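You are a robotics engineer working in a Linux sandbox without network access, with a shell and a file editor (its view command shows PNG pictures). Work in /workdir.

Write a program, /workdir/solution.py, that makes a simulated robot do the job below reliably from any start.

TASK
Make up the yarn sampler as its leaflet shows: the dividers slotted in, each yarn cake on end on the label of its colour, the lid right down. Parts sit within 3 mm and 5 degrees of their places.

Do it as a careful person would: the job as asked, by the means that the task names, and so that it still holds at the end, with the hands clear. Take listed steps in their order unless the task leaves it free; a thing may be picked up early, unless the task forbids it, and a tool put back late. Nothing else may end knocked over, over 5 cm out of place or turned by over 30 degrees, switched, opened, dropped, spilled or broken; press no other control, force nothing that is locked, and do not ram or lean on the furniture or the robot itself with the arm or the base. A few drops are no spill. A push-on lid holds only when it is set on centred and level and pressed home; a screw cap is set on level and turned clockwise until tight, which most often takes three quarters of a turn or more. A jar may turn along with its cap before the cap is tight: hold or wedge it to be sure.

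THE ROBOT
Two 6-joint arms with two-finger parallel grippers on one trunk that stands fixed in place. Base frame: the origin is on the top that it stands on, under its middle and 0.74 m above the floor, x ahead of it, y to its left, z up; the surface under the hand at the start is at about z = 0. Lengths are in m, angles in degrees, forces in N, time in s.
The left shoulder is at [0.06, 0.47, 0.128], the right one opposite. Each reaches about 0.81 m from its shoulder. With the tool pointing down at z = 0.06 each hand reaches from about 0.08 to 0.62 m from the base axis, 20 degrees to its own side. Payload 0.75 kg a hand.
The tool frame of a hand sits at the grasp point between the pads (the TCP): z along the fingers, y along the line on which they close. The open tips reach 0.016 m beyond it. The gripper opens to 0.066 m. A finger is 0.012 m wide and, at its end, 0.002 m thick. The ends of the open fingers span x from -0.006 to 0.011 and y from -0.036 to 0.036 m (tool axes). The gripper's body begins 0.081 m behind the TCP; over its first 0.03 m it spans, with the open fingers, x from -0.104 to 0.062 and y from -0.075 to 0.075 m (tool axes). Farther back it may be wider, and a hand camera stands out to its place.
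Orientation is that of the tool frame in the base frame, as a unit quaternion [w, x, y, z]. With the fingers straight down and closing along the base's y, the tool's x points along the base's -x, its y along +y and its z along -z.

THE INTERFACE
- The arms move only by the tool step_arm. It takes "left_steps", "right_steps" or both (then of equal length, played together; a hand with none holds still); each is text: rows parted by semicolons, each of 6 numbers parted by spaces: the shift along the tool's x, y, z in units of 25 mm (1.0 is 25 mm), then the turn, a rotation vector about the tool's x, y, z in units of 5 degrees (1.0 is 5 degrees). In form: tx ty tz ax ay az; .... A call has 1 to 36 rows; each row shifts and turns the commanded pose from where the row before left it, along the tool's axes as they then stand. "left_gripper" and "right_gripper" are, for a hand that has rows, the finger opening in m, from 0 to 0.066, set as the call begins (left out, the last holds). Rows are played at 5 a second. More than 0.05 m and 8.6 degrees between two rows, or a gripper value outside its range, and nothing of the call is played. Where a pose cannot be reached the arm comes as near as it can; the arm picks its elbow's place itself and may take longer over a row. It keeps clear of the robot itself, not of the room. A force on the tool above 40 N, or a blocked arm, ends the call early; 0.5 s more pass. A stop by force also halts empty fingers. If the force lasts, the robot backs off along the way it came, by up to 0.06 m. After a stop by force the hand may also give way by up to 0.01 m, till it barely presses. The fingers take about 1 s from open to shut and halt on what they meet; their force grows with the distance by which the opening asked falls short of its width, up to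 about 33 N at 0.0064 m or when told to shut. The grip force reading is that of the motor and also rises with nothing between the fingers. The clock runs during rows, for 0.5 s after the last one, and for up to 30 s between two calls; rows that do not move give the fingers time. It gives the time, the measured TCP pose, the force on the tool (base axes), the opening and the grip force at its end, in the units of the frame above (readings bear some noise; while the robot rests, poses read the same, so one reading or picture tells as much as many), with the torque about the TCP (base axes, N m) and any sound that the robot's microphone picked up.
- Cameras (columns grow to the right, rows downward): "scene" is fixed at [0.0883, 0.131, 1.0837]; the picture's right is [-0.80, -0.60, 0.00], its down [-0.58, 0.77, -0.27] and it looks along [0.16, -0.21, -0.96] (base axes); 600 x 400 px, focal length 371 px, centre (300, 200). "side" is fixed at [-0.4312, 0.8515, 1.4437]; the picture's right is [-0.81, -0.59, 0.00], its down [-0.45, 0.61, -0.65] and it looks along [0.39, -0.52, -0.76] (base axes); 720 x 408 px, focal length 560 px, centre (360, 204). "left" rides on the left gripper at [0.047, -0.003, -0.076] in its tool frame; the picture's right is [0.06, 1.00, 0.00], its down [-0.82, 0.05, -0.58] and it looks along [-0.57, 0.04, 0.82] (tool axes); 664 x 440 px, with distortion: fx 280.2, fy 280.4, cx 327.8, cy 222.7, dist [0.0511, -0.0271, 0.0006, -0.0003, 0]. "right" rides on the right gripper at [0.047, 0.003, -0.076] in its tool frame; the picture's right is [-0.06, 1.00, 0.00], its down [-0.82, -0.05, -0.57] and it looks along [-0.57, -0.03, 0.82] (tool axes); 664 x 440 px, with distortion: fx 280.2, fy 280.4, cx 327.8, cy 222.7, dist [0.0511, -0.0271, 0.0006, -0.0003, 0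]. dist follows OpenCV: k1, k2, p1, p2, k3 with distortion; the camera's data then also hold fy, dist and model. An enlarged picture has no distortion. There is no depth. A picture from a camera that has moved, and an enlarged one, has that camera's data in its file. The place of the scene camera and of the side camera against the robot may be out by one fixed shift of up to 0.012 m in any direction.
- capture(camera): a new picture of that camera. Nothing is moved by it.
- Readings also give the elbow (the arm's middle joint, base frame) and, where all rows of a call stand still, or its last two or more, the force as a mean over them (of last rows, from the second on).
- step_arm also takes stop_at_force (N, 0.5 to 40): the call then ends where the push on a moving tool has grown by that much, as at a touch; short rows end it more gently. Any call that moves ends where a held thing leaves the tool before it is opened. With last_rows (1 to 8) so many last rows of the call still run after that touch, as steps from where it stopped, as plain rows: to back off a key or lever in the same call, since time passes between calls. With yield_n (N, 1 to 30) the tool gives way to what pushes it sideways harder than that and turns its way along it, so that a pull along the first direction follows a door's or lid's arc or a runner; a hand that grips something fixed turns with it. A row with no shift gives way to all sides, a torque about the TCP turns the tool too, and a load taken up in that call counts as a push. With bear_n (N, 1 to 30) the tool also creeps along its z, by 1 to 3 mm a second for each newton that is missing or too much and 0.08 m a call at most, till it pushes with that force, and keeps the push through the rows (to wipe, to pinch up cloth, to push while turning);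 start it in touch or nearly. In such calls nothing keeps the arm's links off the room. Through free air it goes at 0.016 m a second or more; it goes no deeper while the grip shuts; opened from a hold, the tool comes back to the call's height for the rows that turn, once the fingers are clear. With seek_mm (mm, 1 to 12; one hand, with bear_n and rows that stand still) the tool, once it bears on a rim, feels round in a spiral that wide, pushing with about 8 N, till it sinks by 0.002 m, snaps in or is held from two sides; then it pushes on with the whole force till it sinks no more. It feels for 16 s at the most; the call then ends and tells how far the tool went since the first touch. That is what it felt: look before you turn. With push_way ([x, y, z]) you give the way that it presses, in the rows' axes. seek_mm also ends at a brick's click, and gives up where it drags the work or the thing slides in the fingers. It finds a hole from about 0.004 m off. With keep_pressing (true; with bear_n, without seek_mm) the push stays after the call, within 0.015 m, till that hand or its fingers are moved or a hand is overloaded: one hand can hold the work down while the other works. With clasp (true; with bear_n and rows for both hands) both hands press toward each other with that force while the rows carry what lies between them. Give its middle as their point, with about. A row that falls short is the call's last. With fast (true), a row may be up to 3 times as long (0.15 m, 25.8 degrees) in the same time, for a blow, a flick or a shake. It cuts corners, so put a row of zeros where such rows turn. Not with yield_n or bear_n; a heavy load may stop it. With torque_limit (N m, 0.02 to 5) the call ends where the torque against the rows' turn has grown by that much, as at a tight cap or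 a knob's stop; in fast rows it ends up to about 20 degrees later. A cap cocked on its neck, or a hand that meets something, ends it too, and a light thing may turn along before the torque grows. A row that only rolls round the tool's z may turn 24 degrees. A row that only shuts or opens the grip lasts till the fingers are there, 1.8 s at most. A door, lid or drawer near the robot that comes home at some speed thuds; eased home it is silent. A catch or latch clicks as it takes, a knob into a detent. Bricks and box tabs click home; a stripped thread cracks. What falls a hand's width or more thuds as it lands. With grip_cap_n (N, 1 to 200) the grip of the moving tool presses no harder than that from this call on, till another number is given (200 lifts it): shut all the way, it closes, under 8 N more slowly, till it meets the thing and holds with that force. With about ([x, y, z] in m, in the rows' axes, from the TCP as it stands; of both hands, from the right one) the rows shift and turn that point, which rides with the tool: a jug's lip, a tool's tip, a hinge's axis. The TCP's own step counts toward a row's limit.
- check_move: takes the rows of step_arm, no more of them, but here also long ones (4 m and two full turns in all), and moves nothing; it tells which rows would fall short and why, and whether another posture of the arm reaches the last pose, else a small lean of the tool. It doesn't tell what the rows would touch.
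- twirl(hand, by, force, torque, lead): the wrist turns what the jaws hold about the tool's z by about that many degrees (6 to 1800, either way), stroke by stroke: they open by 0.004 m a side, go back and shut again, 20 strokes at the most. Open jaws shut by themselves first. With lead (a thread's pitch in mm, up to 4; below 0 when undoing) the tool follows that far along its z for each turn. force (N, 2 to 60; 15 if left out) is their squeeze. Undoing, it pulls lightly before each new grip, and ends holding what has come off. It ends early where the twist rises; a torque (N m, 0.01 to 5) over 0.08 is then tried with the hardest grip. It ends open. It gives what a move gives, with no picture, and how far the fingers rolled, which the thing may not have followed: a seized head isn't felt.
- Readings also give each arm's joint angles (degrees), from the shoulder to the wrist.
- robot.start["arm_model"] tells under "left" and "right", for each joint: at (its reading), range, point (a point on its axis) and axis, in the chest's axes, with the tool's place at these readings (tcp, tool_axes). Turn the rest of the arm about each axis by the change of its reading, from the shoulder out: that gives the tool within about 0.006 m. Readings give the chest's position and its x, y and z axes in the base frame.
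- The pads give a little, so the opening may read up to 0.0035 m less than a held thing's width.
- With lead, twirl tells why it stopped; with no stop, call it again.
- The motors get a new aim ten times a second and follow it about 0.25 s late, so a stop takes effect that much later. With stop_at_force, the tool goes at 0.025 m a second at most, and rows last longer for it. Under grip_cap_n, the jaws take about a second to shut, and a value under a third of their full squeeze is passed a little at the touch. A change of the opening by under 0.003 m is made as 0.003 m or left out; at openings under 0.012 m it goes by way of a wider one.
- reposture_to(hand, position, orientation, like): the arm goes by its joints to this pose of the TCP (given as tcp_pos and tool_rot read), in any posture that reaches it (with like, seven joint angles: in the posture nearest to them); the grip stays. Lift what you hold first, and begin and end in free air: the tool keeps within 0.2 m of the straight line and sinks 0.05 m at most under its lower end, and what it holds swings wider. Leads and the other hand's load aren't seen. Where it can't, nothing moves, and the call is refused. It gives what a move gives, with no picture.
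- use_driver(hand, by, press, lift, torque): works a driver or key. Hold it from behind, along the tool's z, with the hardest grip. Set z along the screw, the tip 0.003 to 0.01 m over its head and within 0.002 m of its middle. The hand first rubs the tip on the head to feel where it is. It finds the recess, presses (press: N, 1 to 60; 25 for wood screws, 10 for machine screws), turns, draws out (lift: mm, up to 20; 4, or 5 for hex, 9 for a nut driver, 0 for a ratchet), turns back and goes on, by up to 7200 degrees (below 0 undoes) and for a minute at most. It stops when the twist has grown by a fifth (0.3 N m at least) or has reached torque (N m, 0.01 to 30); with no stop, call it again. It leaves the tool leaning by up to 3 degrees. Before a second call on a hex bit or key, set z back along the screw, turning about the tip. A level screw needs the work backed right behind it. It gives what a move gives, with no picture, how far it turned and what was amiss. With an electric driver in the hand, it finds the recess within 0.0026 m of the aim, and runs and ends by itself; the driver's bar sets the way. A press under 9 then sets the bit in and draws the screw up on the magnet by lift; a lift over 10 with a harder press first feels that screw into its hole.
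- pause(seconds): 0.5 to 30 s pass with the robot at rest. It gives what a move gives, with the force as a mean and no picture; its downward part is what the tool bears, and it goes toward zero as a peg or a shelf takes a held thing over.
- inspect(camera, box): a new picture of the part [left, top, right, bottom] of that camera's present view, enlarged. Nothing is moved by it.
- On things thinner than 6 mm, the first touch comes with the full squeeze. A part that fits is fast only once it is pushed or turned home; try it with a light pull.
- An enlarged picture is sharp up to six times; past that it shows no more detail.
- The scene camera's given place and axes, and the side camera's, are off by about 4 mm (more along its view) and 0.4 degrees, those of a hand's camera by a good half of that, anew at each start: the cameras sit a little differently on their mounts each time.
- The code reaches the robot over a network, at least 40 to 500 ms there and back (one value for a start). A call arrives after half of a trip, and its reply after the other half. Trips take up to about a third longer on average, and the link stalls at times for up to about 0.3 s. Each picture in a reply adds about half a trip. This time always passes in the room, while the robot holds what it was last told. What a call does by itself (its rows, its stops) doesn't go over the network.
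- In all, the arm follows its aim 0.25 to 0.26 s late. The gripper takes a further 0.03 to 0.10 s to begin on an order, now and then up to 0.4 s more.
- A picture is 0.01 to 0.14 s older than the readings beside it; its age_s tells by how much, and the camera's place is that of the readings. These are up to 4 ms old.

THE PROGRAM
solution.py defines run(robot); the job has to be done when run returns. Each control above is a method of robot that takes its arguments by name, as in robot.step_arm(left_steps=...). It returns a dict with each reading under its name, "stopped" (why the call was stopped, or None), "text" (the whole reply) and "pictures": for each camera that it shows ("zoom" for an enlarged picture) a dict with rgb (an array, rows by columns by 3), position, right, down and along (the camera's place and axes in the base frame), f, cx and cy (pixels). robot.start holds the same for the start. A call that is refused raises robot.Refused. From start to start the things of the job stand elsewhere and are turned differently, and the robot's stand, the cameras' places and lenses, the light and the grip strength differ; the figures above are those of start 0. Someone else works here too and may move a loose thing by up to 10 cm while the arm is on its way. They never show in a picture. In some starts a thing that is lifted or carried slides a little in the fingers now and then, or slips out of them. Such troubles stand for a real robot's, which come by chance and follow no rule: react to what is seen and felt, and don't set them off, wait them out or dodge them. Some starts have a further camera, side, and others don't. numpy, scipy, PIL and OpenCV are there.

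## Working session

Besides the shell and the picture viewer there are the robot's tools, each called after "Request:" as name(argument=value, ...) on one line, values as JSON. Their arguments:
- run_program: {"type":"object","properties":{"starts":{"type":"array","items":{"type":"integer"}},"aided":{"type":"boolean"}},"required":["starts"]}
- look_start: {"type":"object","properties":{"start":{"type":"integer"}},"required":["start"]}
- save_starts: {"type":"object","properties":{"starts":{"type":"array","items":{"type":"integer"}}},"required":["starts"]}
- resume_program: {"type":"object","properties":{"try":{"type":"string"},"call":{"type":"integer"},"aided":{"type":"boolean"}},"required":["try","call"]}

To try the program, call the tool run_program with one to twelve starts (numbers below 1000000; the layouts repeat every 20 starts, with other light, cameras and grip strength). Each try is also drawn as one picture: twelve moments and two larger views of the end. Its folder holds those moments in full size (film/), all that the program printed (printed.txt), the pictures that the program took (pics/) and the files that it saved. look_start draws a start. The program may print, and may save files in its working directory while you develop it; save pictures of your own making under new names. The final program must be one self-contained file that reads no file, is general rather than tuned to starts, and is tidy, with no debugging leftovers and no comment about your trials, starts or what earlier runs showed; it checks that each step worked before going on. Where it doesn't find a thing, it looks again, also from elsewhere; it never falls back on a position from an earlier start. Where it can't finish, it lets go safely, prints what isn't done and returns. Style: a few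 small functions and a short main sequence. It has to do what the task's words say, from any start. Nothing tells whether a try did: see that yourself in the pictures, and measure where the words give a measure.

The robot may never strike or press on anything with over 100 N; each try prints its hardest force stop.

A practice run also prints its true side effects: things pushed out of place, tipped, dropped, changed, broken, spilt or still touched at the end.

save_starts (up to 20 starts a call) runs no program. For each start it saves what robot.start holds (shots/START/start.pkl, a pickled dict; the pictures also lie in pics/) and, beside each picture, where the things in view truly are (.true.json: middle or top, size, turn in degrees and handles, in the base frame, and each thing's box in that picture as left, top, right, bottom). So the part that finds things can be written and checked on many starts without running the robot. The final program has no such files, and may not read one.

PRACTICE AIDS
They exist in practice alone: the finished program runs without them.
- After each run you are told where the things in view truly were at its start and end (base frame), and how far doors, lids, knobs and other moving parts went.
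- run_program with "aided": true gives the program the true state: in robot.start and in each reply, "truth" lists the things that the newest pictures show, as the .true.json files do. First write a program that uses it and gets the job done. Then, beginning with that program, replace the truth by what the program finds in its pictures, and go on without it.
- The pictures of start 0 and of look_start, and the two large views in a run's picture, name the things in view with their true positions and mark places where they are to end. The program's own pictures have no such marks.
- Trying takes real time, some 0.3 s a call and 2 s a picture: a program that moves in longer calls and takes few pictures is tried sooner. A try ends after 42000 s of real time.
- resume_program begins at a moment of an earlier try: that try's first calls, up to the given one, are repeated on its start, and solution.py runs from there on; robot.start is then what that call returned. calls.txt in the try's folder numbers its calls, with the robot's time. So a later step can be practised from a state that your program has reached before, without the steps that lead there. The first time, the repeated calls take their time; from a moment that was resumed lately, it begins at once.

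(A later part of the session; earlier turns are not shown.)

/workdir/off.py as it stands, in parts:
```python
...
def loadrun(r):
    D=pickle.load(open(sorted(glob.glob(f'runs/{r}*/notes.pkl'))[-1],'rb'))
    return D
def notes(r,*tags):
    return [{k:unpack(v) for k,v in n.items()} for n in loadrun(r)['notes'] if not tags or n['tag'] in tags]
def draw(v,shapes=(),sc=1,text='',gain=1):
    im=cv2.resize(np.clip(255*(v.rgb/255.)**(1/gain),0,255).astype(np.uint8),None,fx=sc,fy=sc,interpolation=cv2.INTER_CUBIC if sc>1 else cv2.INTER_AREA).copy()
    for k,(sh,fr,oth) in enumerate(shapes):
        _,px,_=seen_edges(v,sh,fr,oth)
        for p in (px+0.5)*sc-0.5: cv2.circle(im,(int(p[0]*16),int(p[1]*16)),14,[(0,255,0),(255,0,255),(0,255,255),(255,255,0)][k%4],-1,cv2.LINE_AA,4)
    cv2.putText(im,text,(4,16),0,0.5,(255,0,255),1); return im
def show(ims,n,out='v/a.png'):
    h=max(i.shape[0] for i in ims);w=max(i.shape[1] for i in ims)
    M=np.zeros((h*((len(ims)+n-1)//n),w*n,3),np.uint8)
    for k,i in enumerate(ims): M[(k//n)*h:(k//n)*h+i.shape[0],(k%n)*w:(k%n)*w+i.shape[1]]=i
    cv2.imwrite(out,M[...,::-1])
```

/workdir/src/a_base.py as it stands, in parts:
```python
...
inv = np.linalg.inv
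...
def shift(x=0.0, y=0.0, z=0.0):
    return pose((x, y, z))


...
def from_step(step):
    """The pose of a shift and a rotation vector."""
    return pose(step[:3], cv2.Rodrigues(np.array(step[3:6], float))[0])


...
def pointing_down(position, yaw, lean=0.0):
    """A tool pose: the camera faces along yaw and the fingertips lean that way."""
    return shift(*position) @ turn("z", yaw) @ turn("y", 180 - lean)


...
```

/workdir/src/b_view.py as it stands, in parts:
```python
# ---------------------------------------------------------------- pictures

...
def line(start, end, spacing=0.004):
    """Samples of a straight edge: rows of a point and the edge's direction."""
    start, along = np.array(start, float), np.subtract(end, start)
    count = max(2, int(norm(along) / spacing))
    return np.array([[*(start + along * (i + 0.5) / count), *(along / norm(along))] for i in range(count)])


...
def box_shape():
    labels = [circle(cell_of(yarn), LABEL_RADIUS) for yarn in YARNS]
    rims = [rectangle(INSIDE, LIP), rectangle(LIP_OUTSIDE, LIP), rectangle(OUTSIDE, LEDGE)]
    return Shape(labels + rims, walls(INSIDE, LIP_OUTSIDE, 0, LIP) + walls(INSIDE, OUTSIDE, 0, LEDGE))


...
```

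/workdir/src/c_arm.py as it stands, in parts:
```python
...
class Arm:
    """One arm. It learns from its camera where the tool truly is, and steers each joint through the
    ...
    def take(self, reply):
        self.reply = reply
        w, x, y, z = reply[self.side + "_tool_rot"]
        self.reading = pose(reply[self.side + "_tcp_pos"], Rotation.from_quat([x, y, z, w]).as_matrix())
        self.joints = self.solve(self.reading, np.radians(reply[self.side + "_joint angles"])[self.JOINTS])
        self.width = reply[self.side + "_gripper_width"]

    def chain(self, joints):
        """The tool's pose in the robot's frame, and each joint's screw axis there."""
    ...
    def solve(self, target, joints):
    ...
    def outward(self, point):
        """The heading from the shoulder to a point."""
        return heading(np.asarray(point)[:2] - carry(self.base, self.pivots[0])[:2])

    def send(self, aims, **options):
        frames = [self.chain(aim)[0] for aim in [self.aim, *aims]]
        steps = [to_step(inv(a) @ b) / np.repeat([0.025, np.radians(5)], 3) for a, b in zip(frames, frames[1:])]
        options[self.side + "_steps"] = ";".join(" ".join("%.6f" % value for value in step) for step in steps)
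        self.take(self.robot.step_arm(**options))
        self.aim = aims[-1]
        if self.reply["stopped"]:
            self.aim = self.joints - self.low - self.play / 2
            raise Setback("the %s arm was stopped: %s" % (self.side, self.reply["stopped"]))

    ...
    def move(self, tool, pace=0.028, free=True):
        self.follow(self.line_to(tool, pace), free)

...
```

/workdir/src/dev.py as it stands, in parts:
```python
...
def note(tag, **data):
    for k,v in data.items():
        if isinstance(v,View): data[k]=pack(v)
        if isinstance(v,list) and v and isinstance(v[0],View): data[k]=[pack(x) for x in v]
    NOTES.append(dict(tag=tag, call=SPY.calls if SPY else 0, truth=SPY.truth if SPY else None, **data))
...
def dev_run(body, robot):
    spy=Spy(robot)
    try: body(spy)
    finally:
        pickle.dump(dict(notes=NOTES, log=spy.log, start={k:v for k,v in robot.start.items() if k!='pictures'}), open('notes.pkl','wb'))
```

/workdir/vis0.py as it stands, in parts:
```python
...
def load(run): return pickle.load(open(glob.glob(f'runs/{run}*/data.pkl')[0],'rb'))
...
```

View /workdir/v/a.png

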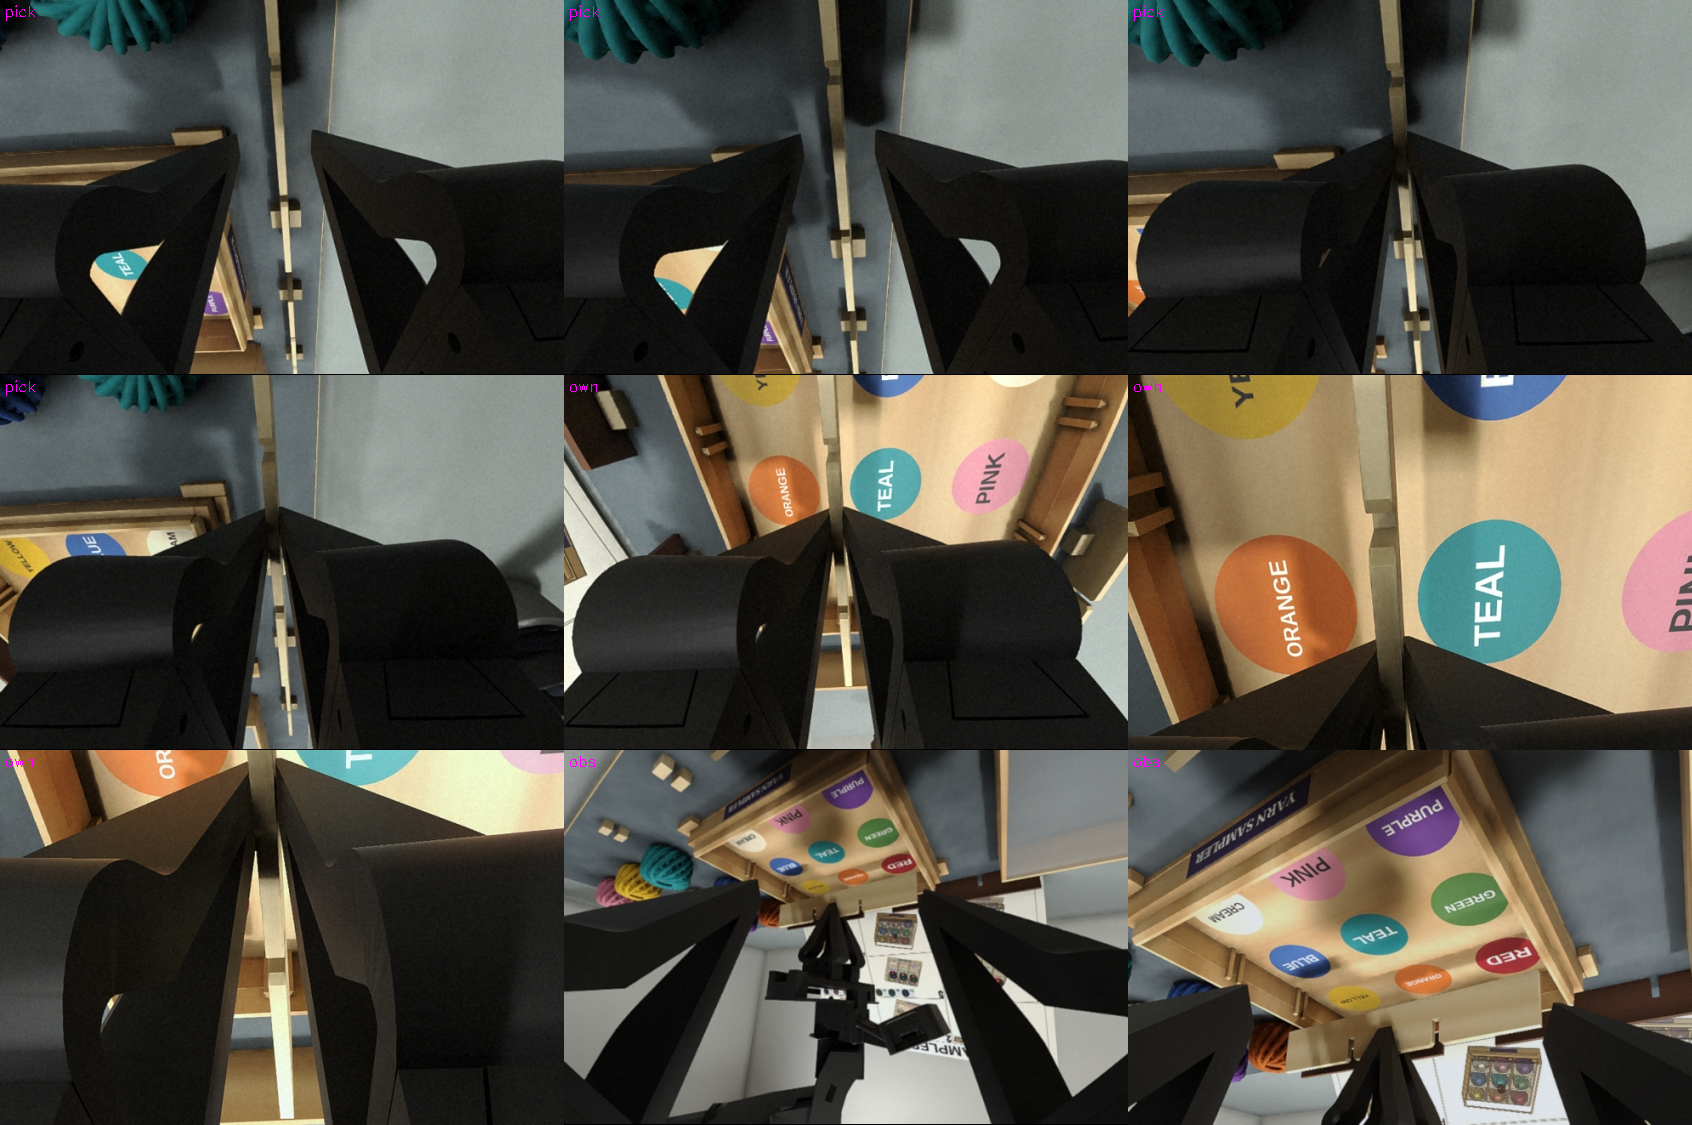

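```bash
cd /workdir; cat > t2.py <<'E'
exec(open('off.py').read())
N=notes('005','cal')
show([draw(n['view'],[(box_shape(),np.eye(4),[])],sc=1.2) for n in (N[0],N[1],N[3],N[5])],2)
D=loadrun('005')
class Rb: pass
rb=Rb(); rb.start=dict(D['start']); rb.start['pictures']=pickle.load(open('shots/19/start.pkl','rb'))['pictures']
np.set_printoptions(formatter={'float':lambda x:'%5.2f'%x})
a=Arm(rb,'left'); cmd=a.chain(a.aim)[0]; c=a.aim; q=a.joints; k=0
for name,kw,r in D['log']:
    if name=='step_arm' and 'left_steps' in kw:
        rows=kw['left_steps'].split(';')
        for row in rows: cmd=cmd@from_step(np.array(row.split(),float)*np.repeat([0.025,np.radians(5)],3))
        a.take(r); c2=a.solve(cmd,a.joints); k+=1
        if 20<k<52: print(len(rows),'dc',np.degrees(c2-c),'dq',np.degrees(a.joints-q),'lag',np.degrees(a.joints-c2))
        c=c2;q=a.joints
E
python3 t2.py
```

```text
2 dc [ 0.87 -0.05  0.06  0.80  0.44 -0.00] dq [ 0.36  0.02 -0.13  0.34  0.42 -0.10] lag [ 0.01  1.96  0.30 -0.48 -0.09  0.22]
2 dc [-1.03  1.53 -1.37  0.05  0.06  0.72] dq [-0.84  0.16 -1.05  0.63  0.50  0.10] lag [ 0.20  0.60  0.62  0.09  0.36 -0.40]
2 dc [ 1.41 -1.44  1.68 -1.07 -0.84  0.04] dq [ 1.06  0.02  0.52 -1.06 -0.72  0.45] lag [-0.14  2.06 -0.54  0.11  0.47  0.01]
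2 dc [-1.16 -0.05  0.13  0.89  0.63 -1.03] dq [-0.64 -0.01  0.51  0.38  0.14 -0.80] lag [ 0.38  2.10 -0.16 -0.41 -0.01  0.24]
2 dc [ 0.95 -0.04 -1.28  0.09  0.12  1.01] dq [ 0.41 -0.01 -1.11  0.25  0.51  0.31] lag [-0.16  2.13  0.01 -0.25  0.38 -0.46]
2 dc [-0.98 -0.03  1.61 -0.61 -0.69  0.06] dq [-0.53  0.03  0.75 -0.25 -0.59 -0.08] lag [ 0.28  2.19 -0.85  0.11  0.48 -0.61]
2 dc [ 1.05 -0.06 -0.00  0.59  0.58  0.13] dq [ 0.80 -0.06  0.82 -0.03  0.17  0.71] lag [ 0.03  2.19 -0.03 -0.50  0.06 -0.03]
2 dc [-1.19  0.00 -0.83  0.11  0.05 -1.14] dq [-0.79 -0.05  0.02  0.43 -0.07 -0.60] lag [ 0.43  2.14  0.82 -0.18 -0.05  0.51]
2 dc [ 1.04  1.38 -0.66 -0.73  0.10  0.74] dq [ 0.32  0.15 -1.07 -0.52  0.16 -0.12] lag [-0.30  0.91  0.42  0.03  0.00 -0.35]
2 dc [-0.00 -1.49  1.19  0.68  0.00  0.14] dq [ 0.15 -0.29  1.07  0.69 -0.15  0.15] lag [-0.15  2.11  0.30  0.04 -0.15 -0.34]
2 dc [-0.78  1.54 -1.67 -0.87  0.10 -0.00] dq [-0.25 -0.17 -0.43 -0.87 -0.49  0.24] lag [ 0.38  0.40  1.53  0.04 -0.74 -0.10]
3 dc [-1.29 -0.00  2.32  1.05 -1.16 -2.04] dq [-1.36  0.12  1.21  0.62 -0.66 -1.39] lag [ 0.31  0.52  0.42 -0.39 -0.23  0.54]
2 dc [ 0.87 -1.40  0.11 -0.57 -0.10 -0.18] dq [ 0.35  0.11 -0.11 -0.26  0.02 -0.27] lag [-0.20  2.04  0.20 -0.09 -0.11  0.45]
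2 dc [-1.03 -0.19  0.18  0.66 -0.10  0.77] dq [-0.62 -0.05  0.10  0.68  0.10 -0.06] lag [ 0.21  2.18  0.11 -0.06  0.09 -0.39]
2 dc [ 1.06 -0.15  0.10 -0.89 -0.18  0.12] dq [ 0.64 -0.25  0.33 -0.82 -0.41  0.27] lag [-0.21  2.07  0.34  0.01 -0.15 -0.24]
2 dc [-1.05  1.45 -1.16  0.77  0.55 -0.79] dq [-0.47 -0.04 -0.34  0.58  0.57 -0.06] lag [ 0.37  0.58  1.16 -0.18 -0.12  0.50]
2 dc [ 0.93  0.08  1.11 -0.69 -0.71 -0.05] dq [ 0.37  0.02  0.96 -0.49 -1.08 -0.31] lag [-0.19  0.51  1.02  0.02 -0.50  0.23]
2 dc [-0.97  0.07 -1.66  0.70  0.96  0.90] dq [-0.40  0.02 -1.03  0.52  0.96  0.43] lag [ 0.38  0.46  1.65 -0.15 -0.49 -0.24]
2 dc [ 0.95  0.05  1.17 -0.72 -0.61 -0.84] dq [ 0.27  0.08 -0.11 -0.54 -0.19 -0.37] lag [-0.31  0.49  0.37  0.03 -0.06  0.24]
2 dc [-0.86 -0.00  0.25  0.71 -0.07  0.85] dq [-0.12  0.17 -0.09  0.51  0.29  0.10] lag [ 0.43  0.67  0.02 -0.18  0.29 -0.51]
2 dc [ 0.84 -1.35  0.33 -0.70 -0.30  0.07] dq [ 0.09 -0.09  0.76 -0.38 -0.57  0.31] lag [-0.32  1.92  0.45  0.14  0.02 -0.26]
2 dc [ 0.29 -0.16 -1.23  0.59  0.54  0.07] dq [ 0.30 -0.15 -1.00  0.41  0.75  0.07] lag [-0.31  1.94  0.67 -0.05  0.23 -0.27]
2 dc [-0.86  0.00  1.78 -0.82 -1.01  0.00] dq [-0.25 -0.27  1.57 -0.77 -1.22  0.15] lag [ 0.30  1.67  0.46 -0.00  0.01 -0.12]
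2 dc [ 0.95  1.60 -1.63  0.86  0.89 -0.81] dq [ 0.33  0.31 -0.54  0.65  0.38 -0.46] lag [-0.33  0.38  1.55 -0.21 -0.50  0.23]
2 dc [-0.91 -1.44 -0.20 -0.66  0.19  0.95] dq [-0.43 -0.09 -0.30 -0.20  0.25  0.11] lag [ 0.14  1.73  1.45  0.24 -0.44 -0.61]
2 dc [ 1.04  1.38  1.04  0.00 -0.00  0.16] dq [ 0.78  0.07 -0.03 -0.47  0.21  0.51] lag [-0.11  0.42  0.38 -0.23 -0.23 -0.26]
2 dc [-1.19 -1.39  0.06  0.41 -0.37 -0.94] dq [-0.79  0.01  0.02  0.42 -0.13 -0.25] lag [ 0.28  1.82  0.34 -0.22  0.00  0.43]
2 dc [ 1.05 -0.04  0.05  0.05 -0.08 -0.04] dq [ 0.47  0.09  0.25  0.14 -0.29 -0.16] lag [-0.29  1.95  0.54 -0.13 -0.21  0.31]
2 dc [-0.93 -0.11 -1.15 -0.57  0.56  0.79] dq [-0.18 -0.12 -0.32 -0.62  0.56  0.18] lag [ 0.46  1.93  1.37 -0.18 -0.21 -0.30]
2 dc [ 0.00 -0.00  1.11  0.93 -0.69 -0.76] dq [-0.08 -0.06  0.12  0.86 -0.45 -0.13] lag [ 0.37  1.87  0.38 -0.24  0.02  0.32]
2 dc [ 0.79  1.38  0.00 -0.76  0.47  0.75] dq [ 0.26 -0.03  0.31 -0.40  0.23  0.33] lag [-0.16  0.46  0.69  0.12 -0.22 -0.09]
```

View /workdir/v/a.png

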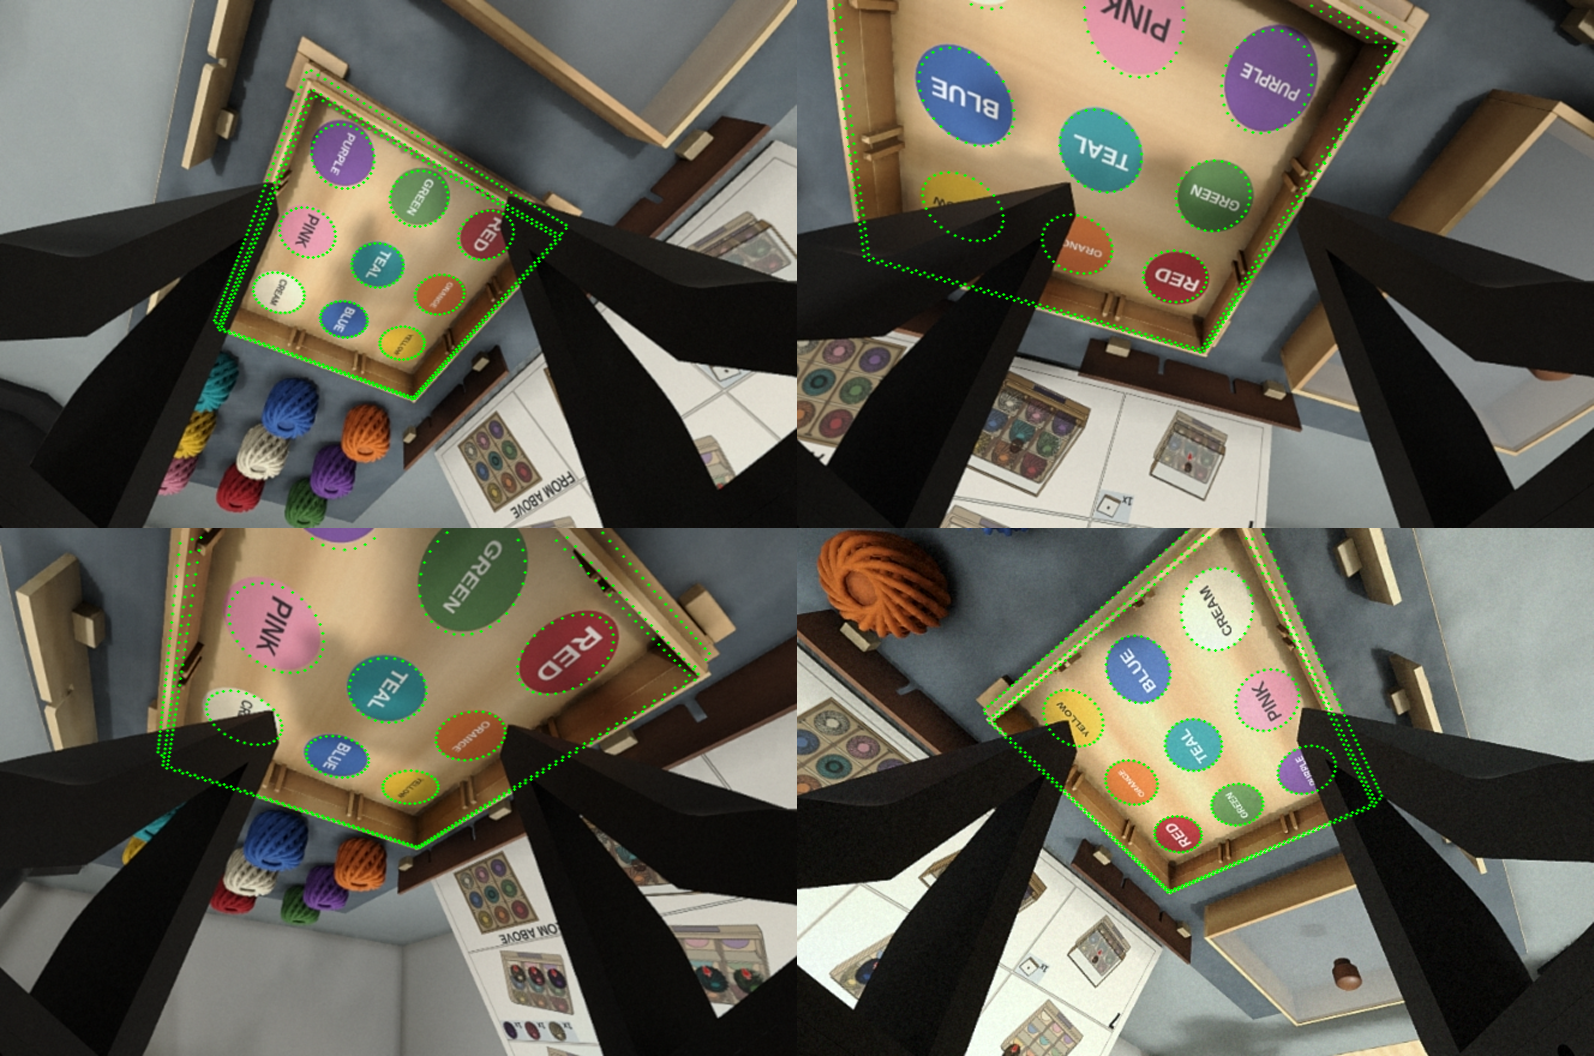

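```bash
cd /workdir; cat > src/x2.py <<'E'
def body(robot):
    arms={s:Arm(robot,s) for s in ('left','right')}
    for a in arms.values():
        a.base=inv(shift(0.335,-0.044,0.011)); a.park=a.tool
    for a in (arms['left'],arms['right']):
        out=a.outward((0,0))
        a.move(pointing_down((0,0,0.12),out,12))
        r=robot.reposture_to(hand=a.side,position=a.reply[a.side+'_tcp_pos'],orientation=a.reply[a.side+'_tool_rot'],like=a.reply[a.side+'_joint angles'])
        a.aim=a.joints; a.take(r)
        c0=a.aim; rec=[]
        def go(path,tag):
            a.send([c0+np.radians(x) for x in path]); rec.append((tag,np.degrees(a.aim-c0),np.degrees(a.joints-c0)))
        go([0,0],'r')
        for x in np.r_[np.arange(0,1.8,0.15),np.arange(1.8,-1.8,-0.15),np.arange(-1.8,0.8,0.15)]: go([x,x],'ramp')
        # larger steps, then time to creep
        for x in (3,0,-3,0):
            go([x],'step'); go([x],'w'); go([x]*3,'w'); go([x]*10,'w')
        for x0,x1 in ((0,3),(3,0),(0,-3),(-3,0),(0,2),(2,0)):
            go(list(np.linspace(x0,x1,11)[1:])+[x1],'slow'); go([x1]*3,'w')
        # dither
        for x in (0.5,0,-0.5,0,0.2,0.4):
            go([x+s*1.2*(1-k/8) for k in range(8) for s in (1,-1)]+[x,x],'dither')
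        note('id',side=a.side,rec=rec)
        a.aim=a.aim; a.move(a.park)
def run(robot): dev_run(body,robot)
E
cat src/a_base.py src/b_view.py src/c_arm.py src/dev.py src/x2.py > solution.py
```

```text
(no output)
```

Request:
run_program(starts=[19,4])

```text
start 19: the program crashed; ended at 87 s after 62 calls; force stops 0; side effects: none; picture: runs/006_start19/film.png
truly, at the start (base frame, m): pale divider middle [0.198, 0.068, 0.027], turned -90.0 degrees; dark divider middle [0.475, 0.068, 0.027], turned -90.0 degrees; pale divider middle [0.198, -0.156, 0.027], turned -90.0 degrees; dark divider middle [0.475, -0.156, 0.027], turned -90.0 degrees; sample cake middle [0.333, -0.383, 0.033], turned -90.0 degrees; sample cake middle [0.415, -0.219, 0.033], turned -50.0 degrees; sample cake middle [0.251, -0.301, 0.033], turned -10.0 degrees; sample cake middle [0.415, -0.383, 0.033], turned 30.0 degrees; sample cake middle [0.251, -0.219, 0.033], turned 70.0 degrees; sample cake middle [0.333, -0.219, 0.033], turned 110.0 degrees; sample cake middle [0.415, -0.301, 0.033], turned 150.0 degrees; sample cake middle [0.251, -0.383, 0.033], turned -170.0 degrees; sample cake middle [0.333, -0.301, 0.033], turned -130.0 degrees; sampler lid middle [0.335, 0.221, 0.041], turned -90.0 degrees; yellow baby jumper middle [0.622, 0.741, 0.029], its own corners (two of the hem, then the upper outer ends) [[0.58, 0.812, 0.006], [0.688, 0.631, 0.009], [0.673, 0.771, 0.008], [0.665, 0.769, 0.005]], the middle of its top edge [0.659, 0.798, 0.019], 21% lying open; finishing basket middle [0.625, 0.725, 0.04], turned -90.0 degrees
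truly, at the end (base frame, m): pale divider middle [0.198, 0.068, 0.027], turned -90.0 degrees; dark divider middle [0.475, 0.068, 0.027], turned -90.0 degrees; pale divider middle [0.198, -0.156, 0.027], turned -90.0 degrees; dark divider middle [0.475, -0.156, 0.027], turned -90.0 degrees; sample cake middle [0.333, -0.383, 0.033], turned -90.0 degrees; sample cake middle [0.415, -0.219, 0.033], turned -50.0 degrees; sample cake middle [0.251, -0.301, 0.033], turned -10.0 degrees; sample cake middle [0.415, -0.383, 0.033], turned 30.0 degrees; sample cake middle [0.251, -0.219, 0.033], turned 70.0 degrees; sample cake middle [0.333, -0.219, 0.033], turned 110.0 degrees; sample cake middle [0.415, -0.301, 0.033], turned 150.0 degrees; sample cake middle [0.251, -0.383, 0.033], turned -170.0 degrees; sample cake middle [0.333, -0.301, 0.033], turned -130.0 degrees; sampler lid middle [0.335, 0.221, 0.041], turned -90.0 degrees; sampler box middle [0.335, -0.044, 0.028], turned -90.0 degrees; sampler board middle [0.34, -0.044, 0.011], turned -90.0 degrees
Traceback (most recent call last):
  File "solution.py", line 546, in run
    def run(robot): dev_run(body,robot)
                    ~~~~~~~^^^^^^^^^^^^
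  File "solution.py", line 519, in dev_run
    try: body(spy)
         ~~~~^^^^^
  File "solution.py", line 538, in body
    go([x],'step'); go([x],'w'); go([x]*3,'w'); go([x]*10,'w')
    ~~^^^^^^^^^^^^
  File "solution.py", line 533, in go
    a.send([c0+np.radians(x) for x in path]); rec.append((tag,np.degrees(a.aim-c0),np.degrees(a.joints-c0)))
    ~~~~~~^^^^^^^^^^^^^^^^^^^^^^^^^^^^^^^^^^
  File "solution.py", line 395, in send
    self.take(self.robot.step_arm(**options))
              ~~~~~~~~~~~~~~~~~~~^^^^^^^^^^^
  File "solution.py", line 510, in call
    r=getattr(s._r,name)(**kw); s.calls+=1
Refused: row 1 steps farther than a row can; nothing moved

start 4: the program crashed; ended at 68 s after 62 calls; force stops 0; side effects: none; picture: runs/006_start4/film.png
truly, at the start (base frame, m): pale divider middle [0.198, 0.068, 0.027], turned -90.0 degrees; dark divider middle [0.475, 0.068, 0.027], turned -90.0 degrees; pale divider middle [0.198, -0.156, 0.027], turned -90.0 degrees; dark divider middle [0.475, -0.156, 0.027], turned -90.0 degrees; sample cake middle [0.333, -0.383, 0.033], turned -90.0 degrees; sample cake middle [0.415, -0.219, 0.033], turned -50.0 degrees; sample cake middle [0.251, -0.301, 0.033], turned -10.0 degrees; sample cake middle [0.415, -0.383, 0.033], turned 30.0 degrees; sample cake middle [0.251, -0.219, 0.033], turned 70.0 degrees; sample cake middle [0.333, -0.219, 0.033], turned 110.0 degrees; sample cake middle [0.415, -0.301, 0.033], turned 150.0 degrees; sample cake middle [0.251, -0.383, 0.033], turned -170.0 degrees; sample cake middle [0.334, -0.317, 0.033], turned 177.0 degrees; sampler lid middle [0.335, 0.221, 0.041], turned -90.0 degrees; finishing basket middle [0.625, 0.725, 0.04], turned -90.0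 degrees; yellow baby jumper middle [0.622, 0.741, 0.029], its own corners (two of the hem, then the upper outer ends) [[0.581, 0.812, 0.006], [0.688, 0.63, 0.009], [0.673, 0.77, 0.008], [0.665, 0.769, 0.005]], the middle of its top edge [0.659, 0.798, 0.019], 21% lying open
truly, at the end (base frame, m): pale divider middle [0.198, 0.068, 0.027], turned -90.0 degrees; dark divider middle [0.475, 0.068, 0.027], turned -90.0 degrees; pale divider middle [0.198, -0.156, 0.027], turned -90.0 degrees; dark divider middle [0.475, -0.156, 0.027], turned -90.0 degrees; sample cake middle [0.333, -0.383, 0.033], turned -90.0 degrees; sample cake middle [0.415, -0.219, 0.033], turned -50.0 degrees; sample cake middle [0.251, -0.301, 0.033], turned -10.0 degrees; sample cake middle [0.415, -0.383, 0.033], turned 30.0 degrees; sample cake middle [0.251, -0.219, 0.033], turned 70.0 degrees; sample cake middle [0.333, -0.219, 0.033], turned 110.0 degrees; sample cake middle [0.415, -0.301, 0.033], turned 150.0 degrees; sample cake middle [0.251, -0.383, 0.033], turned -170.0 degrees; sample cake middle [0.334, -0.317, 0.033], turned 177.0 degrees; sampler lid middle [0.335, 0.221, 0.041], turned -90.0 degrees; sampler box middle [0.335, -0.044, 0.028], turned -90.0 degrees; sampler board middle [0.34, -0.044, 0.011], turned -90.0 degrees
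Traceback (most recent call last):
  File "solution.py", line 546, in run
    def run(robot): dev_run(body,robot)
                    ~~~~~~~^^^^^^^^^^^^
  File "solution.py", line 519, in dev_run
    try: body(spy)
         ~~~~^^^^^
  File "solution.py", line 538, in body
    go([x],'step'); go([x],'w'); go([x]*3,'w'); go([x]*10,'w')
    ~~^^^^^^^^^^^^
  File "solution.py", line 533, in go
    a.send([c0+np.radians(x) for x in path]); rec.append((tag,np.degrees(a.aim-c0),np.degrees(a.joints-c0)))
    ~~~~~~^^^^^^^^^^^^^^^^^^^^^^^^^^^^^^^^^^
  File "solution.py", line 395, in send
    self.take(self.robot.step_arm(**options))
              ~~~~~~~~~~~~~~~~~~~^^^^^^^^^^^
  File "solution.py", line 510, in call
    r=getattr(s._r,name)(**kw); s.calls+=1
Refused: row 1 steps farther than a row can; nothing moved
```

```bash
cd /workdir; cat > t2.py <<'E'
exec(open('off.py').read())
import matplotlib; matplotlib.use('Agg'); import matplotlib.pyplot as plt
np.set_printoptions(formatter={'float':lambda x:'%5.2f'%x})
fig,ax=plt.subplots(4,6,figsize=(18,10))
for k,n in enumerate(notes('006','id')+notes('007','id')):
    R=n['rec']; c=np.array([r[1] for r in R if r[0]=='ramp']); q=np.array([r[2] for r in R if r[0]=='ramp'])
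    for j in range(6): ax[k,j].plot(c[:,j],q[:,j]-c[:,j],'.-'); ax[k,j].grid()
    if k==1:
        for r in R:
            if r[0]!='ramp': print(r[0].ljust(7),'%5.1f'%r[1][0],r[2]-r[1])
plt.tight_layout(); plt.savefig('v/a.png',dpi=80)
E
ls runs; python3 t2.py
```

```text
002_start19
003_start19
004_start19
005_start19
006_start19
006_start4Traceback (most recent call last):
  File "/workdir/t2.py", line 2, in <module>
    import matplotlib; matplotlib.use('Agg'); import matplotlib.pyplot as plt
    ^^^^^^^^^^^^^^^^^
ModuleNotFoundError: No module named 'matplotlib'
```

```bash
cd /workdir; sed -i "s/go(\[x\],'step')/go([(x+np.degrees(a.aim-c0)[0])\/2,x],'step')/; s/go(\[x+s\*1.2\*/go([x+s*1.0*/" src/x2.py; cat src/a_base.py src/b_view.py src/c_arm.py src/dev.py src/x2.py > solution.py
cat >> off.py <<'E'
def plot(series,w=260,h=200,yr=None,text=''):
    im=np.full((h,w,3),255,np.uint8); X=np.concatenate([s[0] for s in series]);Y=np.concatenate([s[1] for s in series]); y0,y1=yr or (Y.min(),Y.max())
    f=lambda x,y:(int(8+(x-X.min())/(np.ptp(X)+1e-9)*(w-16)),int(h-8-(y-y0)/(y1-y0+1e-9)*(h-16)))
    for y in np.arange(np.ceil(y0*2)/2,y1,0.5): cv2.line(im,f(X.min(),y),f(X.max(),y),(200,200,200)); cv2.putText(im,'%.1f'%y,f(X.min(),y),0,0.3,(0,0,0))
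    for k,(x,y) in enumerate(series): cv2.polylines(im,[np.array([f(a,b) for a,b in zip(x,y)])],False,[(200,0,0),(0,0,200),(0,150,0)][k%3],1,cv2.LINE_AA)
    cv2.putText(im,text,(40,12),0,0.4,(0,0,0)); return im
E
cat > t2.py <<'E'
exec(open('off.py').read())
np.set_printoptions(formatter={'float':lambda x:'%5.2f'%x}); ims=[]
for k,n in enumerate(notes('007_start19','id')+notes('006_start4','id')):
    R=n['rec']; c=np.array([r[1] for r in R if r[0]=='ramp']); q=np.array([r[2] for r in R if r[0]=='ramp'])
    for j in range(6): ims.append(plot([(c[:,j],q[:,j]-c[:,j])],yr=(-1.2,2.4),text=n['side']+str(j)))
    if k==1:
        for r in R:
            if r[0]!='ramp': print(r[0].ljust(7),'%5.1f'%r[1][0],r[2]-r[1])
show(ims,6)
E
```

```text
(no output)
```

Request:
run_program(starts=[19])

```text
start 19: the program ran to its end; ended at 333 s after 184 calls; force stops 0; side effects: none; picture: runs/007_start19/film.png
truly, at the start (base frame, m): pale divider middle [0.198, 0.068, 0.027], turned -90.0 degrees; dark divider middle [0.475, 0.068, 0.027], turned -90.0 degrees; pale divider middle [0.198, -0.156, 0.027], turned -90.0 degrees; dark divider middle [0.475, -0.156, 0.027], turned -90.0 degrees; sample cake middle [0.333, -0.383, 0.033], turned -90.0 degrees; sample cake middle [0.415, -0.219, 0.033], turned -50.0 degrees; sample cake middle [0.251, -0.301, 0.033], turned -10.0 degrees; sample cake middle [0.415, -0.383, 0.033], turned 30.0 degrees; sample cake middle [0.251, -0.219, 0.033], turned 70.0 degrees; sample cake middle [0.333, -0.219, 0.033], turned 110.0 degrees; sample cake middle [0.415, -0.301, 0.033], turned 150.0 degrees; sample cake middle [0.251, -0.383, 0.033], turned -170.0 degrees; sample cake middle [0.333, -0.301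, 0.033], turned -130.0 degrees; sampler lid middle [0.335, 0.221, 0.041], turned -90.0 degrees; yellow baby jumper middle [0.622, 0.741, 0.029], its own corners (two of the hem, then the upper outer ends) [[0.58, 0.812, 0.006], [0.688, 0.631, 0.009], [0.673, 0.771, 0.008], [0.665, 0.769, 0.005]], the middle of its top edge [0.659, 0.798, 0.019], 21% lying open; finishing basket middle [0.625, 0.725, 0.04], turned -90.0 degrees
truly, at the end (base frame, m): pale divider middle [0.198, 0.068, 0.027], turned -90.0 degrees; dark divider middle [0.475, 0.068, 0.027], turned -90.0 degrees; pale divider middle [0.198, -0.156, 0.027], turned -90.0 degrees; dark divider middle [0.475, -0.156, 0.027], turned -90.0 degrees; sample cake middle [0.333, -0.383, 0.033], turned -90.0 degrees; sample cake middle [0.415, -0.219, 0.033], turned -50.0 degrees; sample cake middle [0.251, -0.301, 0.033], turned -10.0 degrees; sample cake middle [0.415, -0.383, 0.033], turned 30.0 degrees; sample cake middle [0.251, -0.219, 0.033], turned 70.0 degrees; sample cake middle [0.333, -0.219, 0.033], turned 110.0 degrees; sample cake middle [0.415, -0.301, 0.033], turned 150.0 degrees; sample cake middle [0.251, -0.383, 0.033], turned -170.0 degrees; sample cake middle [0.333, -0.301, 0.033], turned -130.0 degrees; sampler lid middle [0.335, 0.221, 0.041], turned -90.0 degrees; yellow baby jumper middle [0.622, 0.741, 0.029], its own corners (two of the hem, then the upper outer ends) [[0.58, 0.812, 0.006], [0.688, 0.631, 0.009], [0.673, 0.771, 0.008], [0.665, 0.769, 0.005]], the middle of its top edge [0.659, 0.798, 0.019], 21% lying open; finishing basket middle [0.625, 0.725, 0.04], turned -90.0 degrees
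```

```bash
cd /workdir; python3 t2.py
```

```text
r         0.0 [-0.04  0.52  0.03  0.21  0.01 -0.19]
step      3.0 [-0.18  0.37  0.18 -0.25 -0.25  0.01]
w         3.0 [-0.09  0.48  0.24 -0.23 -0.16  0.09]
w         3.0 [-0.14  0.48  0.28 -0.06 -0.16 -0.02]
w         3.0 [-0.14  0.47  0.40 -0.06 -0.27 -0.02]
step      0.0 [ 0.42  1.86  1.41  0.17  0.01  0.56]
w         0.0 [ 0.44  1.83  1.28  0.06 -0.28  0.30]
w         0.0 [ 0.42  1.85  1.17  0.06 -0.19  0.28]
w         0.0 [ 0.40  1.64  1.36  0.04 -0.43  0.37]
step     -3.0 [ 0.08  2.16  1.35  0.24 -0.31  0.22]
w        -3.0 [ 0.09  2.16  1.15  0.20 -0.21  0.13]
w        -3.0 [ 0.04  2.21  0.98  0.22 -0.09  0.07]
w        -3.0 [ 0.03  2.06  1.03  0.22 -0.28  0.10]
step      0.0 [-0.12  0.66 -0.00 -0.40 -0.19  0.00]
w         0.0 [-0.17  0.65  0.09 -0.33 -0.18 -0.06]
w         0.0 [-0.13  0.74  0.02 -0.39 -0.03 -0.01]
w         0.0 [-0.12  0.74  0.13 -0.33 -0.05 -0.01]
slow      3.0 [-0.24  0.62 -0.12 -0.29 -0.04  0.07]
w         3.0 [-0.21  0.71 -0.21 -0.33  0.12  0.11]
slow      0.0 [ 0.44  2.39  0.25 -0.20  0.46  0.37]
w         0.0 [ 0.40  2.37  0.18 -0.09  0.49  0.30]
slow     -3.0 [ 0.29  2.20  0.47  0.25  0.26  0.06]
w        -3.0 [ 0.21  2.21  0.33  0.39  0.33 -0.06]
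slow      0.0 [-0.41  0.68 -0.24 -0.01  0.12 -0.41]
w         0.0 [-0.36  0.67 -0.15 -0.02  0.04 -0.36]
slow      2.0 [-0.30  0.74 -0.14 -0.14 -0.08 -0.13]
w         2.0 [-0.28  0.72 -0.02 -0.14 -0.17 -0.11]
slow      0.0 [ 0.38  1.86  0.90  0.09  0.32  0.12]
w         0.0 [ 0.41  1.77  0.90  0.02  0.31  0.28]
dither    0.5 [ 0.05  1.32  0.28 -0.13 -0.18 -0.10]
dither    0.0 [ 0.08  1.41  0.28  0.00  0.27  0.20]
dither   -0.5 [-0.07  1.68  0.25 -0.09  0.04  0.12]
dither    0.0 [-0.08  1.31  0.43  0.07  0.46 -0.30]
dither    0.2 [-0.31  1.16 -0.01 -0.00  0.51  0.00]
dither    0.4 [-0.06  1.18 -0.08 -0.00  0.62 -0.06]
```

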